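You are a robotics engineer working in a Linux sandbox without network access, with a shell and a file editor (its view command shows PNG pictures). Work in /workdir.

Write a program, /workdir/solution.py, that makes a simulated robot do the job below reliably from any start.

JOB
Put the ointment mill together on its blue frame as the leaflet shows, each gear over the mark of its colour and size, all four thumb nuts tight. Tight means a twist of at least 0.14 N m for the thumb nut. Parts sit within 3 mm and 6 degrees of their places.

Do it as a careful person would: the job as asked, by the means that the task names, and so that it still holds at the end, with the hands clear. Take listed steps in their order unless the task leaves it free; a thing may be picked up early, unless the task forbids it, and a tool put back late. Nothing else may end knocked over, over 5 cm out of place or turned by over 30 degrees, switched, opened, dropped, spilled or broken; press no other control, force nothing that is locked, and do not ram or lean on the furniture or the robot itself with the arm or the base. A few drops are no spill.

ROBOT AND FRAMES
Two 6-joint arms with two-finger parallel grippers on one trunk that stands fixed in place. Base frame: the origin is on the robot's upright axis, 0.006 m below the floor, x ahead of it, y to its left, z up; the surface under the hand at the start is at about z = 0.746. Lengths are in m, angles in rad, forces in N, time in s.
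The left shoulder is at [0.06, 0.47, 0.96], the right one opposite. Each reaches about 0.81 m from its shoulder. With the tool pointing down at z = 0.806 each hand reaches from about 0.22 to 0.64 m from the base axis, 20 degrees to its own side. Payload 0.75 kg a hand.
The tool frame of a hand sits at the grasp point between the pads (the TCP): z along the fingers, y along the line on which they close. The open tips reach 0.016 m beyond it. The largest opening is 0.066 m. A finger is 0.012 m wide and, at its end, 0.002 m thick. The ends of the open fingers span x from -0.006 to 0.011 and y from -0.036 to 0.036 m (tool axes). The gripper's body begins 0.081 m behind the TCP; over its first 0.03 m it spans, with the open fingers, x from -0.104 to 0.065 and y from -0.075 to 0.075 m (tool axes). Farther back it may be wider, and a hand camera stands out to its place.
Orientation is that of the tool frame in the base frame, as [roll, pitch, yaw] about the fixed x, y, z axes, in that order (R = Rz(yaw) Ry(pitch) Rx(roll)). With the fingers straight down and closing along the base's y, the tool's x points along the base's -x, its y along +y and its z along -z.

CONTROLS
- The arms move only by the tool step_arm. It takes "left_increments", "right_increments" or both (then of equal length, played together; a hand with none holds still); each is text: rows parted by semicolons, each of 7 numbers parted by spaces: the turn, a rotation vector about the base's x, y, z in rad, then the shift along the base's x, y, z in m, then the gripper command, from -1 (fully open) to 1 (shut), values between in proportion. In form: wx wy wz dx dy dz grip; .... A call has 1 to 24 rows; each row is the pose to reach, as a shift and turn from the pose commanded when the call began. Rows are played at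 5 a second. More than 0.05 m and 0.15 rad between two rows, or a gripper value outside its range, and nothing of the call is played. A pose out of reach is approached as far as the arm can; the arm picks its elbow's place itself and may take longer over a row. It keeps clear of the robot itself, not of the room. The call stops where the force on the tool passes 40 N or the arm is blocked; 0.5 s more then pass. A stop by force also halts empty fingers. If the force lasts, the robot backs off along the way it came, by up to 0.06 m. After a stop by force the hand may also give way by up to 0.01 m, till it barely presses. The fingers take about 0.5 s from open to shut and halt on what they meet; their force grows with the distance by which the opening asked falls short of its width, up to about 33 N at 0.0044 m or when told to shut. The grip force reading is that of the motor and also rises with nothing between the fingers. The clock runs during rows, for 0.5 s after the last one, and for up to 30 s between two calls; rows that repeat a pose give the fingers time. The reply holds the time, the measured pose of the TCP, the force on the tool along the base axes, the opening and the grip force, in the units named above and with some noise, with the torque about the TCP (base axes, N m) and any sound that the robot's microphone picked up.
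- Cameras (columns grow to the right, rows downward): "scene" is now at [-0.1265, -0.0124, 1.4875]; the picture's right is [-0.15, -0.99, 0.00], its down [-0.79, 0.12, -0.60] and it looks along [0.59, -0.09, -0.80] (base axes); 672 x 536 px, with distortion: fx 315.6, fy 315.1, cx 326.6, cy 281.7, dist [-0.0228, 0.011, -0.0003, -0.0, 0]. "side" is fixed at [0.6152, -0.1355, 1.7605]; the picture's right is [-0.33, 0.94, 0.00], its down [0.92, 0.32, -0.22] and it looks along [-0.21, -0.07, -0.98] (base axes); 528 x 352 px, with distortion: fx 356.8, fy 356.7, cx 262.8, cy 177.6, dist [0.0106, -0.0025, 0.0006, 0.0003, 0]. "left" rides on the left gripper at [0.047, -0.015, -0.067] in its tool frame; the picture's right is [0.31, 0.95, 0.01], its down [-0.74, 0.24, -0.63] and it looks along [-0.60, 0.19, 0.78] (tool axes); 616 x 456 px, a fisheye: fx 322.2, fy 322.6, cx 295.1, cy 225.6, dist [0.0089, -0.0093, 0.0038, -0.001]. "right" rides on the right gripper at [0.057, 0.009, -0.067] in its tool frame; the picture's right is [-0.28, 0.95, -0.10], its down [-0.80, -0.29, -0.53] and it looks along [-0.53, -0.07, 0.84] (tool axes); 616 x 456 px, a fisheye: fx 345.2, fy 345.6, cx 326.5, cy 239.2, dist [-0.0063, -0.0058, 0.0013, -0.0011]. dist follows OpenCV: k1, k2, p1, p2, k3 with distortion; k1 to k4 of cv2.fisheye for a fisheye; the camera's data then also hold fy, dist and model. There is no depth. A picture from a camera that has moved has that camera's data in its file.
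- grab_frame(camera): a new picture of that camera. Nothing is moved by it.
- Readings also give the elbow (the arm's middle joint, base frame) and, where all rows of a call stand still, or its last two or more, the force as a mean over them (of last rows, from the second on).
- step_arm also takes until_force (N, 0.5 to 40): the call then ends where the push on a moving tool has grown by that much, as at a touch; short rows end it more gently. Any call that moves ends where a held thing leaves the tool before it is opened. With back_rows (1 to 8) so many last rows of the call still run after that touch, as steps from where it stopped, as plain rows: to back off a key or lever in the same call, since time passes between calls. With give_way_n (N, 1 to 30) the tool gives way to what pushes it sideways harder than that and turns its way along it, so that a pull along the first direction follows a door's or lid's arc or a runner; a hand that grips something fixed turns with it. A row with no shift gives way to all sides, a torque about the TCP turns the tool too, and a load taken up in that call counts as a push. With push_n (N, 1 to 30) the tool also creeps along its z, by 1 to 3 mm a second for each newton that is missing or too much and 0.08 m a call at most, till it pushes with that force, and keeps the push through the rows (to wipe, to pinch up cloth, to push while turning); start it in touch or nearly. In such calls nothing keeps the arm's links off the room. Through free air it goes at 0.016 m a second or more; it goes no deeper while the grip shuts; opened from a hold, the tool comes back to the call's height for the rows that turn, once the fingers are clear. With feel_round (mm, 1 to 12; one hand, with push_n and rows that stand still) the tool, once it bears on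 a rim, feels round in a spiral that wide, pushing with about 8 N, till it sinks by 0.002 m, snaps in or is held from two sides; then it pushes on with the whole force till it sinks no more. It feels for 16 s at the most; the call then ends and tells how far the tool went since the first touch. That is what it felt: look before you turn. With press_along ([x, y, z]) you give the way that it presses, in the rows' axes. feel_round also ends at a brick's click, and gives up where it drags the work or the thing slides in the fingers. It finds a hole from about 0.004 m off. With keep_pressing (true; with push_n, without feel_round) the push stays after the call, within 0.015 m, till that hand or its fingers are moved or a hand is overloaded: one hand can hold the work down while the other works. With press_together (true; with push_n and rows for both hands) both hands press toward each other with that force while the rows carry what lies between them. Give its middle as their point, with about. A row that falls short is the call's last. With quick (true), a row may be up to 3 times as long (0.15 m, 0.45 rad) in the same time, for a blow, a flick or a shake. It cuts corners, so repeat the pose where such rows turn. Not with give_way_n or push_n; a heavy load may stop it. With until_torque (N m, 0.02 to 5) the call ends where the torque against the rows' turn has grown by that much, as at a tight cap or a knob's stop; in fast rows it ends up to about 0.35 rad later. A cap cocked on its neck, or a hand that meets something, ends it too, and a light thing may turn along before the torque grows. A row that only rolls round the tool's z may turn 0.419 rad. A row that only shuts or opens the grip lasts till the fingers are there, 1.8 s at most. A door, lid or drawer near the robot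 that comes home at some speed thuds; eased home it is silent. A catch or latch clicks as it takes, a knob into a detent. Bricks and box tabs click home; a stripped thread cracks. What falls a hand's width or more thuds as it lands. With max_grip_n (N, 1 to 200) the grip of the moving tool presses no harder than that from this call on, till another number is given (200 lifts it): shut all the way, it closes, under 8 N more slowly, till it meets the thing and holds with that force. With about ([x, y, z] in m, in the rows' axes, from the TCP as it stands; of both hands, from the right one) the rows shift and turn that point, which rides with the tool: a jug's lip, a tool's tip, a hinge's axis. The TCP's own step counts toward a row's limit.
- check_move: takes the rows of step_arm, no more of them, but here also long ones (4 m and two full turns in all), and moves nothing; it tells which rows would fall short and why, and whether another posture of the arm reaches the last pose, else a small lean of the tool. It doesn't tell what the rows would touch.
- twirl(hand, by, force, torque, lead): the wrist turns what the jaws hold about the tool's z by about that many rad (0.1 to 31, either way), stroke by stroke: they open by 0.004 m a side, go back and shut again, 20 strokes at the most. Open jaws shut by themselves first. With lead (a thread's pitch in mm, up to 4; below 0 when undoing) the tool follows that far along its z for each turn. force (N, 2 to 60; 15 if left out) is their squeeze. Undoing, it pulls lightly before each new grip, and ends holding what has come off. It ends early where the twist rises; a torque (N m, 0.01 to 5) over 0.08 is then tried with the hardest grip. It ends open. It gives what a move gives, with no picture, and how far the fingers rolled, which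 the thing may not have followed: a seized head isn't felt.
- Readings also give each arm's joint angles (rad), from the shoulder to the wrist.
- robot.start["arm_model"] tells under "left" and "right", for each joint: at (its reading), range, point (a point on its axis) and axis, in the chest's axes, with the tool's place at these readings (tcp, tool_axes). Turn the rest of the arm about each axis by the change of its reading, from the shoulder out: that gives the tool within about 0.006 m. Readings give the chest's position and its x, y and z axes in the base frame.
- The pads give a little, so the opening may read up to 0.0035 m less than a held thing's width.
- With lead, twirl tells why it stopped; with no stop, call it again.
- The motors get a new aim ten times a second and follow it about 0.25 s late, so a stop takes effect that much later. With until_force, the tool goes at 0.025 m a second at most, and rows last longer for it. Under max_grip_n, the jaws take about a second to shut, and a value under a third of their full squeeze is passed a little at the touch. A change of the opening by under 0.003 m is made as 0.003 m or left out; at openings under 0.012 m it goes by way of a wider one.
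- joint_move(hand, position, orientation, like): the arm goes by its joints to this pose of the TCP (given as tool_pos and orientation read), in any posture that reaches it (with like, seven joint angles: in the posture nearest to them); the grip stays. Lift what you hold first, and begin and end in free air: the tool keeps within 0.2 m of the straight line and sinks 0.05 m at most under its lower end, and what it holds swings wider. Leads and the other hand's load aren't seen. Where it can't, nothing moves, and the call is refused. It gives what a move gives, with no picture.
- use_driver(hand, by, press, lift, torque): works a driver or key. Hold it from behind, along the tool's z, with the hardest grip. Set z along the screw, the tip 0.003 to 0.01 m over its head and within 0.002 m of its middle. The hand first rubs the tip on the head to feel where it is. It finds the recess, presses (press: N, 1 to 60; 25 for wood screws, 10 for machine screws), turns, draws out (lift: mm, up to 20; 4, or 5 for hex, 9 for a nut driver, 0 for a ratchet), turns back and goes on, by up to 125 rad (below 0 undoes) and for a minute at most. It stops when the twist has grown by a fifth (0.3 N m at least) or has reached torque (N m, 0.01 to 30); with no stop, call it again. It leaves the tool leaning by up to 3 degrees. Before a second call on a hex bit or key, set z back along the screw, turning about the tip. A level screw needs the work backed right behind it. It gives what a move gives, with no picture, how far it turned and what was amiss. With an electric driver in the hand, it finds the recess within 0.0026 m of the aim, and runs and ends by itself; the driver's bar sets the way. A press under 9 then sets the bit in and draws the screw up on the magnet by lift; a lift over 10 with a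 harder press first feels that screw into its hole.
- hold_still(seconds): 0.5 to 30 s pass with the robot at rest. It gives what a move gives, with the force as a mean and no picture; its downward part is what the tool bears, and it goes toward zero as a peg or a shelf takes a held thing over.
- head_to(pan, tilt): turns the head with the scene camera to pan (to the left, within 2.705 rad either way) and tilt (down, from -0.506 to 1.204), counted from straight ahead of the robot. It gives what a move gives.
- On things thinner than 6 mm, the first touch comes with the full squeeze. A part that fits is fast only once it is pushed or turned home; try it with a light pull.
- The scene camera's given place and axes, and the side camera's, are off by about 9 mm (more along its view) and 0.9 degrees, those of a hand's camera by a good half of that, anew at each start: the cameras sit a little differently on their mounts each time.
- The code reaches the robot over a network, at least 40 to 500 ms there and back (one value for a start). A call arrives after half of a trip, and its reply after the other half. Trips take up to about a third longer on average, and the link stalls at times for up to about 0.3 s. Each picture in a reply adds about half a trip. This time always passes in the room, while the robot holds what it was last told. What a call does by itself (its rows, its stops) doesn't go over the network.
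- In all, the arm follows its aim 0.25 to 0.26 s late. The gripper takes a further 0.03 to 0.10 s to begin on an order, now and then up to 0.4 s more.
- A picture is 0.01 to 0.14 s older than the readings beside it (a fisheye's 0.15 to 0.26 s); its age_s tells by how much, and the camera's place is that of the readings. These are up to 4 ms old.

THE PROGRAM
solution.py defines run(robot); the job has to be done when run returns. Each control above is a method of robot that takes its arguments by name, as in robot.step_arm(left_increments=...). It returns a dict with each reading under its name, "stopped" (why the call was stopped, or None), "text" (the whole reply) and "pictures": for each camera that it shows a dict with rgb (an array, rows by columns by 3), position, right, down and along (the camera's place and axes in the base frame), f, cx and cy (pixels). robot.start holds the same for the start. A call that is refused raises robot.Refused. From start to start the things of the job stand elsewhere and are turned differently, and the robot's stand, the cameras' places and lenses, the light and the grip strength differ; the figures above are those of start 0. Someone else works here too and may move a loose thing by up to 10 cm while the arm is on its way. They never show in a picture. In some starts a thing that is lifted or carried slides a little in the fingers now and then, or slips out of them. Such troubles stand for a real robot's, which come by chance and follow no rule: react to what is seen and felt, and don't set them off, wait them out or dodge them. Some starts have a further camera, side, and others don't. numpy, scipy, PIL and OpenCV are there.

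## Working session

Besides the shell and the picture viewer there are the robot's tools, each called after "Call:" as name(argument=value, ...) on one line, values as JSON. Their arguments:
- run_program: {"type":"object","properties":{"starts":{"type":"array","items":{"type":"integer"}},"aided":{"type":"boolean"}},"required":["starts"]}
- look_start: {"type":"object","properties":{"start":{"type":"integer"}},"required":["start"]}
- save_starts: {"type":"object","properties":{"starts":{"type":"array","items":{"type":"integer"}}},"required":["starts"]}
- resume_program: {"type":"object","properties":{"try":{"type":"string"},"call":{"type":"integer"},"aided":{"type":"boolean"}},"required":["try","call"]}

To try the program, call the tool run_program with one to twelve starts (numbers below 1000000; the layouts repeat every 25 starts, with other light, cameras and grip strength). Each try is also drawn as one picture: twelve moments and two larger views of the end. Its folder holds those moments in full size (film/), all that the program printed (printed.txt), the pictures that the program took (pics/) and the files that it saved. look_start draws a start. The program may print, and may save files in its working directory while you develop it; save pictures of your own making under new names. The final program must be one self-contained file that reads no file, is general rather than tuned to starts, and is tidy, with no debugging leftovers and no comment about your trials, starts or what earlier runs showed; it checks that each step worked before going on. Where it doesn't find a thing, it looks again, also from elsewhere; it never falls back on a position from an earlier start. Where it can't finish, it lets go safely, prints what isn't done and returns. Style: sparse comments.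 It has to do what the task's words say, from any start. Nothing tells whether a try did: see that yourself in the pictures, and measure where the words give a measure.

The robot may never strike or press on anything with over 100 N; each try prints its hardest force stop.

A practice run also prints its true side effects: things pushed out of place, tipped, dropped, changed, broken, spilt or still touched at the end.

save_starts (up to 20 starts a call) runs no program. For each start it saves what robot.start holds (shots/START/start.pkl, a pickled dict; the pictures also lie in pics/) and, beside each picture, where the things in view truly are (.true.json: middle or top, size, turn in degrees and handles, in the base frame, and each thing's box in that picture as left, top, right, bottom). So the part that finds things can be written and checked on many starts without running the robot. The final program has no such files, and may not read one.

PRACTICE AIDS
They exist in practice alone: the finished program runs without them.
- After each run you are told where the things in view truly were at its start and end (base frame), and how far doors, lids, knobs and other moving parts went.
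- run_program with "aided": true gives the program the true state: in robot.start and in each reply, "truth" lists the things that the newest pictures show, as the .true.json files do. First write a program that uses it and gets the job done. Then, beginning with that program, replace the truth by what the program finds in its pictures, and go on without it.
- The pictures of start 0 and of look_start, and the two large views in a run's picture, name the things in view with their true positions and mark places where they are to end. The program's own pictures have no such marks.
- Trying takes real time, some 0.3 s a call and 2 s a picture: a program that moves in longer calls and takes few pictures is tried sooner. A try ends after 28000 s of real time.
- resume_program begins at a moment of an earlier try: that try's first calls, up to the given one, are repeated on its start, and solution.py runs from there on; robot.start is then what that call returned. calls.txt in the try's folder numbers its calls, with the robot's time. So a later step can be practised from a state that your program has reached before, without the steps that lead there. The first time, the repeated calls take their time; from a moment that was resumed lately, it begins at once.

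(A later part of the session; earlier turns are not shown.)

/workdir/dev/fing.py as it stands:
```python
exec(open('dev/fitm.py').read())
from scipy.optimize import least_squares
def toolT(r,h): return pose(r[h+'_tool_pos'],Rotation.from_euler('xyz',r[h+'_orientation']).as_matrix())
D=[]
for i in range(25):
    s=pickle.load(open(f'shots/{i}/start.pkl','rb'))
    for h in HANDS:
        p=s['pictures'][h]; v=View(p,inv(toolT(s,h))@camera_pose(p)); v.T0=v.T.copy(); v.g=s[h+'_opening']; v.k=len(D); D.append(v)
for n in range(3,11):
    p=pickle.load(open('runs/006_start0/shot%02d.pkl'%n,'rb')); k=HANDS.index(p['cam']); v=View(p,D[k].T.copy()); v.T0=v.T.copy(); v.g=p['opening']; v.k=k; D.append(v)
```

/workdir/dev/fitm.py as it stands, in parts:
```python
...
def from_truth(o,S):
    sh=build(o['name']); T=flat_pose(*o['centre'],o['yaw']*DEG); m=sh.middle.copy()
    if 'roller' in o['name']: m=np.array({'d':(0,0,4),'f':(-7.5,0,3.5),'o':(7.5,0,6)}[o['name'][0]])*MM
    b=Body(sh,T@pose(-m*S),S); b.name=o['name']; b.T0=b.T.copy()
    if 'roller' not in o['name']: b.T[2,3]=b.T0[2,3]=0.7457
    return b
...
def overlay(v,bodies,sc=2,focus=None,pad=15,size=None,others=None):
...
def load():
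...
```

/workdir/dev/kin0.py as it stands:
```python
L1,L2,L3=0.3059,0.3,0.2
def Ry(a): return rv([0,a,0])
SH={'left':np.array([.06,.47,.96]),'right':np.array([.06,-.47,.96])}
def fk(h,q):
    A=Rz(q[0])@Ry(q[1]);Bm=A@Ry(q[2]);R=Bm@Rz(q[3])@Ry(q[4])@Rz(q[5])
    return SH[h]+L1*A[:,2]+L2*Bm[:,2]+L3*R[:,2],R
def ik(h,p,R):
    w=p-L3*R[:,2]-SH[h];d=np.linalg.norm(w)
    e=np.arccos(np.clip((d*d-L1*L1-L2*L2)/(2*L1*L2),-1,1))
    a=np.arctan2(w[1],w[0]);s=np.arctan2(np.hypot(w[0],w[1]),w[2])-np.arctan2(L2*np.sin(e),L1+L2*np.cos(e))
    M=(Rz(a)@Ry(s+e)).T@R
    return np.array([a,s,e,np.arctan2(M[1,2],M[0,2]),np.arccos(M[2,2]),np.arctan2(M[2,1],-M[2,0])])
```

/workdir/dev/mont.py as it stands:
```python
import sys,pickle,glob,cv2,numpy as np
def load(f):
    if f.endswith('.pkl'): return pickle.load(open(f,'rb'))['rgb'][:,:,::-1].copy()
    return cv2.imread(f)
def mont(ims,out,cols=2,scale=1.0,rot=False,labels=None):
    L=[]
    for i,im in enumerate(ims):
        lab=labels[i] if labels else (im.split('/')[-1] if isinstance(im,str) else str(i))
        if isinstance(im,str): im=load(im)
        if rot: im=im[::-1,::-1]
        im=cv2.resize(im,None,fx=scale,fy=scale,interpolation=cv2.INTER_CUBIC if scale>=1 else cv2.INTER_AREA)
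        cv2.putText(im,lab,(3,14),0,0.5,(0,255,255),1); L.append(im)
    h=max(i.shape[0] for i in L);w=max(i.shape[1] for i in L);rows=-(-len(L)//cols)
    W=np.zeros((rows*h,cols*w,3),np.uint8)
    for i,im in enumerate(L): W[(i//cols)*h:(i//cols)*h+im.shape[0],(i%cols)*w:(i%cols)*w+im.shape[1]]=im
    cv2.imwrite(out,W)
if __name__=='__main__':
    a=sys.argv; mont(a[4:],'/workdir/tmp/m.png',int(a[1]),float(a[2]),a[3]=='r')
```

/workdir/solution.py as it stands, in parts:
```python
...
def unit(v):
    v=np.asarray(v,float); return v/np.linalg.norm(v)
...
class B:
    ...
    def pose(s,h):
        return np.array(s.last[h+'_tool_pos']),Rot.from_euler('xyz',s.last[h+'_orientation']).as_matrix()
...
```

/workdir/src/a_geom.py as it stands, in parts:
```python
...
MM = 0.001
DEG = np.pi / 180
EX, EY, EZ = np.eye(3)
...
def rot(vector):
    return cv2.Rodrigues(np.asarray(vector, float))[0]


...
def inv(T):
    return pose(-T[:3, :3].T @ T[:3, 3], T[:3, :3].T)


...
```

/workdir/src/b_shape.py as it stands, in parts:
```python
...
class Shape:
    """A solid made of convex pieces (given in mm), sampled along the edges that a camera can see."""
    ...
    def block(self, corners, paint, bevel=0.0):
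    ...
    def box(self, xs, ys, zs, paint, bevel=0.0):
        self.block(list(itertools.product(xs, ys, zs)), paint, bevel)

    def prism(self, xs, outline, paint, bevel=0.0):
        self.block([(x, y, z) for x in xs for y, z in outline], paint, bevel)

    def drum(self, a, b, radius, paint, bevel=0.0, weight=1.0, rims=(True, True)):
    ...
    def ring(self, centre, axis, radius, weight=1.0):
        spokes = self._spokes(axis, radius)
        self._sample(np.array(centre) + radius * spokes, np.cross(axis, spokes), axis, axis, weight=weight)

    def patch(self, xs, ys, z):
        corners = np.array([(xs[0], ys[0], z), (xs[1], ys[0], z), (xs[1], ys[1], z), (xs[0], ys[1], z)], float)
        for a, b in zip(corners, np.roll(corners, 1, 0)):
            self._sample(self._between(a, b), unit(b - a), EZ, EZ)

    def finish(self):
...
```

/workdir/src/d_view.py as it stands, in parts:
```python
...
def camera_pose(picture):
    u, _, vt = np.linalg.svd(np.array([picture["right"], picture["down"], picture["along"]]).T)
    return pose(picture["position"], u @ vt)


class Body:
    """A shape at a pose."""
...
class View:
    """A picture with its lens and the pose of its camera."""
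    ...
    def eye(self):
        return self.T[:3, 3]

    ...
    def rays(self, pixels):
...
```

View /workdir/tmp/m.png

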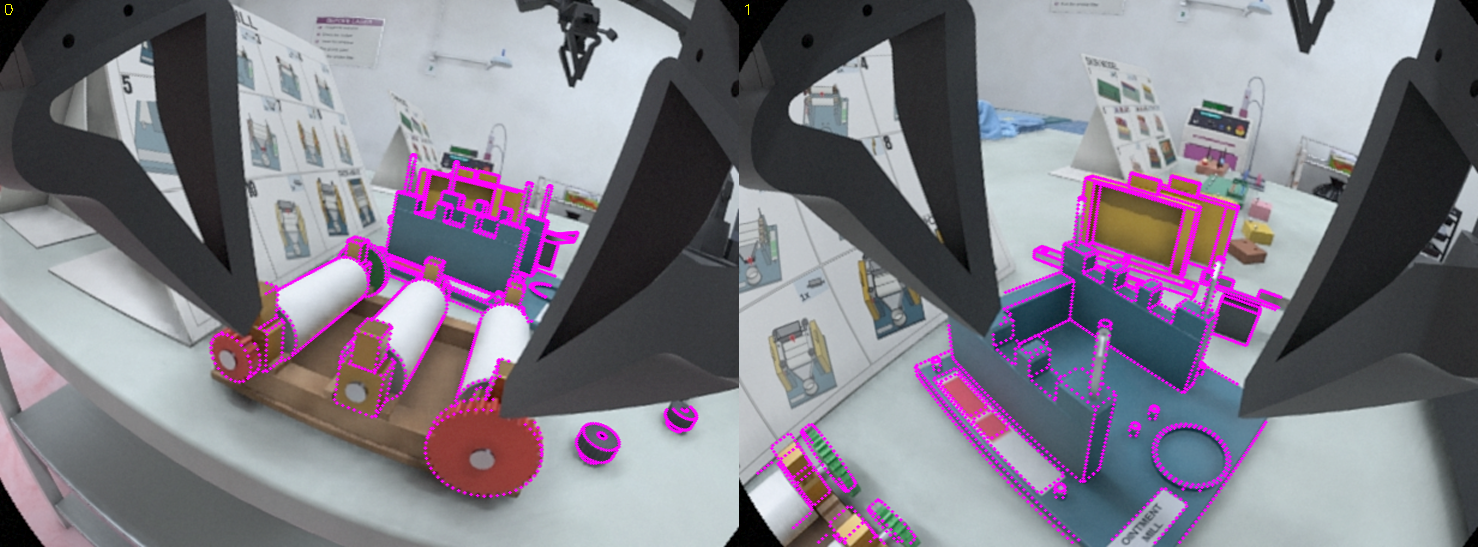

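```bash
cd /workdir; export OMP_NUM_THREADS=1 OPENBLAS_NUM_THREADS=1; rm -f tmp/m.png
cat > src/c_models.py <<'EOF'
# ---------------------------------------------------------------- the kit (mm; x right, y to the rear, z up)

def frame_shape():
    s = Shape(4.0)
    s.box((-102, 102), (-119, 119), (0, 12), "blue", 1.2)
    s.box((-53.5, 53.5), (89, 108.7), (12, 57.7), "blue", 0.9)
    teeth = ((-47, -17.6), (5.6, 19.4), (42.6, 56.4), (79.6, 108.7))
    for side in (-1, 1):
        xs = (53.5 * side, 70.2 * side)
        s.box(xs, (-47, 108.7), (12, 70), "blue", 0.9)
        for i, (a, b) in enumerate(teeth):
            s.prism(xs, [(a, 70), (b, 70), (a, 86), (b, 86), (a + 2 * (i > 0), 88.1), (b - 2 * (i < 3), 88.1)],
                    "blue", 0.9)
        for end in (-1, 1):
            s.drum((62 * side, 31 + 69 * end, 88), (62 * side, 31 + 69 * end, 134), 2.9, "steel", 0.8)
            s.drum((87 * side, 31 + 74 * end, 12), (87 * side, 31 + 74 * end, 22), 3, "steel", 0.8)
        s.drum((12 * side, -43, 12), (12 * side, -43, 22), 3, "steel", 0.8)
        s.patch((73.8 * side, 96.3 * side), (-34.3, 96.1), 12.2)
    for side, y, half in ((1, -6, 12), (1, 31, 20.8), (-1, 31, 11), (-1, 68, 22)):
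        s.patch((76.2 * side, 93.9 * side), (y - half, y + half), 12.2)
    s.patch((-97.3, -34.8), (-107.6, -87.1), 12.2)
    s.ring((0, -87.4, 16.6), EZ, 26.4)
    s.ring((0, -87.4, 16.6), EZ, 28.8, 0.5)
    return s.finish()


def roller_shape(red, green):
    s = Shape()
    s.drum((-52.2, 0, 0), (52.2, 0, 0), 18.1, "white", 1.8)
    for side, radius, paint in ((-1, red, "red"), (1, green, "green")):
        s.box((54.3 * side, 69.9 * side), (-10.9, 10.9), (-12.2, 12.2), "brass", 0.3)
        s.box((54.6 * side, 69.7 * side), (-5.9, 5.9), (12.2, 30), "brass", 0.3)
        if radius:
            s.drum((78 * side, 0, 0), (86 * side, 0, 0), radius, paint, weight=0.5)
    return s.finish()


def bar_shape():
    s = Shape()
    s.box((-9, 9), (-80, 80), (0, 11.9), "steel", 0.3)
    s.drum((0, 18.5, 11.9), (0, 18.5, 21), 2.6, "steel", 0.8)
    for y in (-69, 69):
        s.ring((0, y, 11.9), EZ, 3.2, 1.5)
    return s.finish()


def guard_shape():
    s = Shape(4.0)
    s.box((7.8, 11), (-66, 66), (0, 98), "yellow", 1)
    s.box((-11, 11), (-82, 82), (98, 101), "yellow", 1)
    for end in (-1, 1):
        s.box((-11, 11), (66 * end, 82 * end), (0, 98), "yellow", 1)
    s.box((3.2, 8.8), (-21.7, 21.7), (101, 121), "yellow", 1)
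    return s.finish()


def hopper_shape():
    s = Shape()
    corners = ((1, 1), (1, -1), (-1, -1), (-1, 1))
    for i in range(4):
        s.block([(a * (x - wall), b * (y - wall), z) for a, b in (corners[i], corners[i - 1])
                 for x, y, z in ((44, 8.1, 0), (50, 23, 42)) for wall in (0, 2.1)], "steel")
    for side in (-1, 1):
        s.box((46.2 * side, 71 * side), (-9.8, 9.8), (18.2, 21.5), "steel")
        s.ring((62 * side, 0, 21.5), EZ, 3.6)
    return s.finish()


def chute_shape():
    s = Shape()
    s.box((-21.9, 21.9), (-8.8, 8.8), (0, 42.5), "black", 0.5)
    ends = ((18.6, -28, 41), (48.6, 16, 61.3))
    s.block([(side * x, y, z - d) for x, y, z in ends for side in (-1, 1) for d in (0, 3.3)], "steel")
    for side in (-1, 1):
        s.block([(side * (x - w), y, z + d) for x, y, z in ends for w in (0, 2.6) for d in (0, 11.9)], "steel")
    return s.finish()


def pot_shape():
    s = Shape()
    s.drum((0, 0, 0), (0, 0, 32.1), 25, "steel")
    s.ring((0, 0, 32.1), EZ, 22.2)
    return s.finish()


def nut_shape():
    s = Shape(2.0)
    s.drum((0, 0, 5), (0, 0, 16.2), 13, "black", 2.2)
    s.drum((0, 0, 0), (0, 0, 5), 7.4, "black", rims=(True, False))
    s.ring((0, 0, 16.2), EZ, 2.9)
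    s.ring((0, 0, 0), -EZ, 2.9)
    return s.finish()


# ---------------------------------------------------------------- the hand (mm, tool axes)

TIP = np.array([3.8, 0, 15.3]) * MM
WEDGE = np.array([(-1.1, 0, 15.3), (8.8, 0, 15.3), (8.8, 1.6, 15.3), (-1.1, 1.6, 15.3),
                  (-13.9, 3.4, -22), (16.4, 3.4, -22), (16.4, 17.5, -22), (-13.9, 17.5, -22)])


def finger_shape(side):
    s = Shape()
    knee = [(x, y, -44) for x in (-22, 21.5) for y in (5.3, 27)]
    root = [(x, y, z) for x, z in ((-24, -50), (29, -50), (32, -58), (-24, -81), (28, -81)) for y in (5.3, 34)]
    for corners in (WEDGE, np.vstack([WEDGE[4:], knee]), np.vstack([knee, root])):
        s.block(corners * [1, side, 1], "black")
    return s.finish()


def palm_shape():
    s = Shape(8.0)
    s.box((-35, 35), (-75, 75), (-125, -81), "black")
    s.box((-106, -35), (-46, 46), (-150, -95), "black")
    s.box((-35, 35), (-32, 32), (-230, -125), "black")
    return s.finish()


FINGERS = {side: finger_shape(side) for side in (-1, 1)}
PALM = palm_shape()


EOF
cat > tmp/t.py <<'EOF'
exec(open('dev/fing.py').read()); exec(open('src/c_models.py').read())
rv=rot;Rz=lambda a:rot(EZ*a);exec(open('dev/kin0.py').read())
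M=pickle.load(open('dev/mounts.pkl','rb'))
def true(h,T):
    x={'left':[13.4,-5,14.4,-41.6,-53.2,-25.8,-6.9,2.6,.9],'right':[3.85,-1.56,.5,-13.6,14.8,32.7,2.75,.5,-.7]}[h];x=np.array(x)/1000
    p,R=fk(h,ik(h,T[:3,3],T[:3,:3])+x[:6]);return pose(p+x[6:],R)
TR=true('right',pose((0.3835,-0.1113,0.913),rot(np.array([-.6055,.122,-1.4084])*DEG)@np.diag([-1,1,-1])))
hand=lambda T,g=.066:[Body(PALM,T)]+[Body(FINGERS[e],T@pose(EY*e*g/2)) for e in (-1,1)]
ims=[]
for i in (0,2):
    p=pickle.load(open('runs/006_start0/shot%02d.pkl'%i,'rb')); v=View(p,true('left',camera_pose(p)@inv(D[0].T0))@M[0]); v.rgb=(255*(v.rgb/255.)**.6).astype(np.uint8)
    im=overlay(v,hand(TR),sc=2)[::-1,::-1]; ims.append(im[:620,400:920].copy())
for k in (52,53,56):
    v=D[k];v.T=M[k]; ims.append(overlay(v,hand(np.eye(4),v.g),sc=.84)[::-1,::-1].copy())
mont(ims,'tmp/m.png',cols=3)
s=pickle.load(open('shots/0/start.pkl','rb'))
v=View(s['pictures']['scene'],camera_pose(s['pictures']['scene'])); r=v.rays([[80,383],[480,341]]); n1=unit(np.cross(*r)); d1=n1@v.eye
w=View(s['pictures']['side'],camera_pose(s['pictures']['side']))
for px in ([260,89],[500,172]):
    r=w.rays(px); print(w.eye+r*(d1-n1@w.eye)/(n1@r))
p=pickle.load(open('runs/006_start0/shot02.pkl','rb')); w=View(p,true('left',camera_pose(p)@inv(D[0].T0))@M[0])
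for px in ([1530-1232,283],[1700-1232,375],[1700-1232,430]):
    r=w.rays([615-px[0],455-px[1]]); print(w.eye+r*(d1-n1@w.eye)/(n1@r), w.eye+r*(0.16-w.eye[0])/r[0])
EOF
time python3 tmp/t.py
```

```text
[ 0.16 -0.3   0.79]
[0.18 0.4  0.8 ]
[ 0.14 -0.42  0.82] [ 0.16 -0.39  0.82]
[ 0.15 -0.02  0.83] [ 0.16 -0.02  0.84]
[0.17 0.01 0.79] [0.16 0.01 0.78]
real	0m1.635s
user	0m0.816s
sys	0m0.592s
```

View /workdir/tmp/m.png

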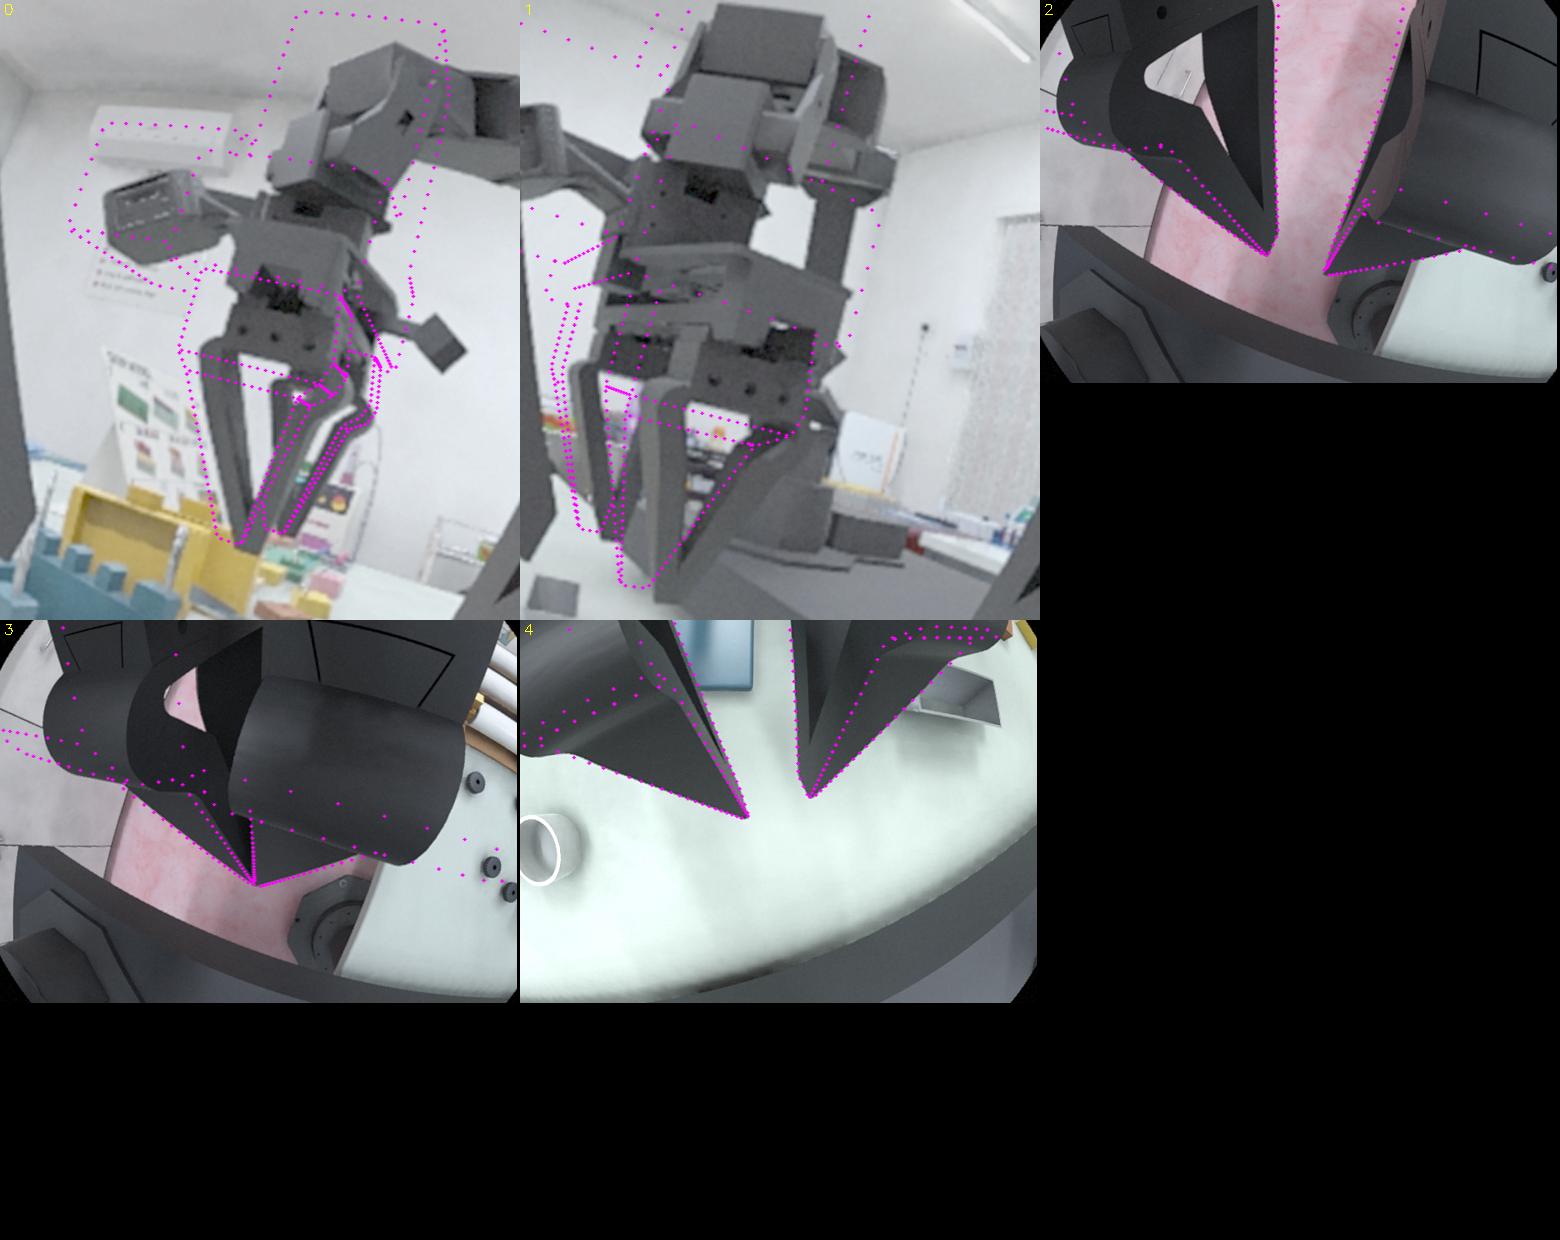

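```bash
cd /workdir; ls; ls src dev runs tmp; cat src/a_geom.py src/b_shape.py
```

```text
dev
pics
runs
shots
solution.py
src
start0
tmp
dev:
base0.py
cams0.pkl
e1.py
e2.py
e3.py
fing.py
fit.pkl
fitm.py
kin0.py
lay.py
models_p.py
mont.py
mounts.pkl
par.json
tri.py

runs:
003_start2
004_start0
005_start0
006_start0

src:
a_geom.py
b_shape.py
c_models.py
d_view.py

tmp:
m.png
t.py
"""Assembles the ointment mill: fits 3D models of the parts to the pictures and steers each part home by sight."""
import itertools

import cv2
import numpy as np
from scipy.spatial import ConvexHull
from scipy.spatial.transform import Rotation

MM = 0.001
DEG = np.pi / 180
EX, EY, EZ = np.eye(3)
HANDS = ("left", "right")
OTHER = {"left": "right", "right": "left"}


class Trouble(Exception):
    """A step did not work."""


# ---------------------------------------------------------------- poses

def norm(v):
    return np.linalg.norm(v, axis=-1)


def unit(v):
    v = np.asarray(v, float)
    return v / np.maximum(norm(v), 1e-12)[..., None]


def wrap(angle):
    return (angle + np.pi) % (2 * np.pi) - np.pi


def rot(vector):
    return cv2.Rodrigues(np.asarray(vector, float))[0]


def rotvec(R):
    return Rotation.from_matrix(R[:3, :3]).as_rotvec()


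def pose(p=(0, 0, 0), R=None):
    T = np.eye(4)
    T[:3, 3] = p
    if R is not None:
        T[:3, :3] = R
    return T


def flat_pose(x, y, z, yaw):
    return pose((x, y, z), rot(EZ * yaw))


def inv(T):
    return pose(-T[:3, :3].T @ T[:3, 3], T[:3, :3].T)


def apply(T, points):
    return np.asarray(points, float) @ T[:3, :3].T + T[:3, 3]


def shifted(T, d):
    return pose(T[:3, 3] + d, T[:3, :3])


def nudged(T, step):
    return pose(T[:3, 3] + step[:3], rot(step[3:]) @ T[:3, :3])


def turned(T, vector, point):
    R = rot(vector)
    return pose(point + R @ (T[:3, 3] - point), R @ T[:3, :3])


def gap(A, B):
    """The shift and turn that take pose B to pose A."""
    return np.r_[A[:3, 3] - B[:3, 3], rotvec(A[:3, :3] @ B[:3, :3].T)]


def yaw_of(T):
    return np.arctan2(T[1, 0] - T[0, 1], T[0, 0] + T[1, 1])


def tilt_of(T):
    return np.arccos(np.clip(T[2, 2], -1, 1))


def swing(a, b):
    """The shortest turn from direction a to direction b."""
    axis = np.cross(a, b)
    if norm(axis) < 1e-9:
        return np.zeros(3) if a @ b > 0 else np.pi * unit(np.cross(a, np.eye(3)[np.argmin(abs(a))]))
    return unit(axis) * np.arctan2(norm(axis), a @ b)


# ---------------------------------------------------------------- shapes

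class Shape:
    """A solid made of convex pieces (given in mm), sampled along the edges that a camera can see."""

    def __init__(self, spacing=3.0):
        self.spacing = spacing
        self.pieces, self.planes, self.paints, self.rows = [], [], [], []

    def _sample(self, centres, tangents, n1=0.0, n2=0.0, radius=0.0, side=0.0, piece=-1, weight=1.0):
        rows = np.zeros((len(centres), 16))
        rows[:, 0:3], rows[:, 3:6], rows[:, 6:9], rows[:, 9:12] = centres, tangents, n1, n2
        rows[:, 12:] = radius, side, piece, weight
        self.rows.append(rows)

    def _between(self, a, b):
        count = max(1, round(norm(b - a) / self.spacing))
        return a + (np.arange(count)[:, None] + 0.5) / count * (b - a)

    def _spokes(self, axis, radius, count=None):
        count = count or max(12, round(2 * np.pi * radius / self.spacing))
        u = unit(np.cross(axis, np.eye(3)[np.argmin(abs(axis))]))
        angle = np.arange(count)[:, None] * 2 * np.pi / count
        return np.cos(angle) * u + np.sin(angle) * np.cross(axis, u)

    def solid(self, corners, paint):
        hull = ConvexHull(corners)
        self.pieces.append(hull.points[hull.vertices])
        self.planes.append(np.unique(hull.equations.round(5), axis=0))
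        self.paints.append(paint)
        return hull

    def block(self, corners, paint, bevel=0.0):
        hull = self.solid(np.array(corners, float), paint)
        for i, neighbours in enumerate(hull.neighbors):
            for j in neighbours[neighbours > i]:
                n1, n2 = hull.equations[[i, j], :3]
                a, b = hull.points[np.intersect1d(hull.simplices[i], hull.simplices[j])]
                if n1 @ n2 < 0.97 and norm(b - a) > 3.1:
                    centres = self._between(a, b) - bevel * (n1 + n2) / (1 + n1 @ n2)
                    self._sample(centres, unit(b - a), n1, n2, bevel, piece=len(self.pieces) - 1)

    def box(self, xs, ys, zs, paint, bevel=0.0):
        self.block(list(itertools.product(xs, ys, zs)), paint, bevel)

    def prism(self, xs, outline, paint, bevel=0.0):
        self.block([(x, y, z) for x in xs for y, z in outline], paint, bevel)

    def drum(self, a, b, radius, paint, bevel=0.0, weight=1.0, rims=(True, True)):
        a, b = np.array(a, float), np.array(b, float)
        axis = unit(b - a)
        rim = radius * self._spokes(axis, radius, 16 if radius > 8 else 8)
        self.solid(np.vstack([a + rim, b + rim]), paint)
        piece = len(self.pieces) - 1
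        for side in (-1, 1):
            self._sample(self._between(a + bevel * axis, b - bevel * axis), axis, radius=radius, side=side,
                         piece=piece, weight=weight)
        spokes = self._spokes(axis, radius)
        for end, out, wanted in zip((a, b), (-axis, axis), rims):
            if wanted:
                self._sample(end - bevel * out + (radius - bevel) * spokes, np.cross(axis, spokes), spokes, out,
                             bevel, piece=piece, weight=weight)

    def ring(self, centre, axis, radius, weight=1.0):
        spokes = self._spokes(axis, radius)
        self._sample(np.array(centre) + radius * spokes, np.cross(axis, spokes), axis, axis, weight=weight)

    def patch(self, xs, ys, z):
        corners = np.array([(xs[0], ys[0], z), (xs[1], ys[0], z), (xs[1], ys[1], z), (xs[0], ys[1], z)], float)
        for a, b in zip(corners, np.roll(corners, 1, 0)):
            self._sample(self._between(a, b), unit(b - a), EZ, EZ)

    def finish(self):
        self.first = np.cumsum([0] + [len(p) for p in self.planes[:-1]])
        self.faces = np.vstack(self.planes) * [1, 1, 1, MM]
        self.pieces = [p * MM for p in self.pieces]
        self.corners = np.vstack(self.pieces)
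        self.corners = self.corners[ConvexHull(self.corners).vertices]
        self.middle = (self.corners.min(0) + self.corners.max(0)) / 2
        self.reach = norm(self.corners - self.middle).max()
        rows = np.vstack(self.rows)
        rows[:, [0, 1, 2, 12]] *= MM
        rows = rows[self._is_crease(rows)]
        self.centre, self.tangent, self.n1, self.n2 = (rows[:, i:i + 3] for i in (0, 3, 6, 9))
        self.radius, self.side, self.piece, self.weight = rows[:, 12:].T
        return self

    def _is_crease(self, rows):
        """False for edges that lie inside the solid or in a flat joint between two pieces."""
        n1, n2 = rows[:, 6:9], rows[:, 9:12]
        corner = rows[:, :3] + rows[:, 12:13] * (n1 + n2) / (1 + (n1 * n2).sum(1, keepdims=True))
        across = np.cross(rows[:, 3:6], n1)
        filled = sum((self.distance(corner + 0.1 * MM * (np.cos(a) * n1 + np.sin(a) * across)) < 0).astype(int)
                     for a in (np.arange(24) + 0.5) * np.pi / 12)
        return (rows[:, 13] != 0) | (rows[:, 14] < 0) | ((filled != 12) & (filled < 23))

    def distance(self, points):
        """About how far points lie outside the solid (below 0 inside)."""
        height = points @ self.faces[:, :3].T + self.faces[:, 3]
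        return np.maximum.reduceat(height, self.first, axis=1).min(1)

    def crossings(self, eye, points, grow):
        """For each point and piece, where the line from the eye enters the piece (0 to 1, or infinity)."""
        start = self.faces[:, :3] @ eye + self.faces[:, 3] - grow
        rate = (points - eye) @ self.faces[:, :3].T
        rate[abs(rate) < 1e-12] = 1e-12
        t = -start / rate
        enter = np.maximum.reduceat(np.where(rate < 0, t, 0), self.first, axis=1)
        leave = np.minimum.reduceat(np.where(rate > 0, t, 1), self.first, axis=1)
        return np.where(np.maximum(enter, 0) < np.minimum(leave, 1), enter, np.inf)

    def outline(self, eye):
        """The edge points seen from the eye: places, tangents, weights and outward directions of contours."""
        sight = eye - self.centre
        sight -= (sight * self.tangent).sum(1, keepdims=True) * self.tangent
        lean = np.minimum(self.radius / np.maximum(norm(sight), 1e-9), 1)[:, None]
        sight = unit(sight)
        front1, front2 = (sight * self.n1).sum(1), (sight * self.n2).sum(1)
        bisector = unit(self.n1 + self.n2)
        out = np.cross(self.tangent, sight)
        out *= np.where(self.side != 0, self.side, np.sign((out * bisector).sum(1)))[:, None]
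        out = out * np.sqrt(1 - lean ** 2) + sight * lean
        contour = (self.side != 0) | (front1 * front2 < 0)
        points = self.centre + self.radius[:, None] * np.where(contour[:, None], out, bisector)
        seen = np.flatnonzero((contour & (lean[:, 0] < 0.9)) | (np.minimum(front1, front2) > 0.1))
        hidden = np.isfinite(self.crossings(eye, points[seen] + 0.6 * MM * sight[seen], -0.4 * MM))
        hidden &= self.piece[seen, None] != np.arange(len(self.pieces))
        seen = seen[~hidden.any(1)]
        weight = self.weight * np.where(contour | (self.piece < 0), 1, 0.5)
        return points[seen], self.tangent[seen], weight[seen], seen
```

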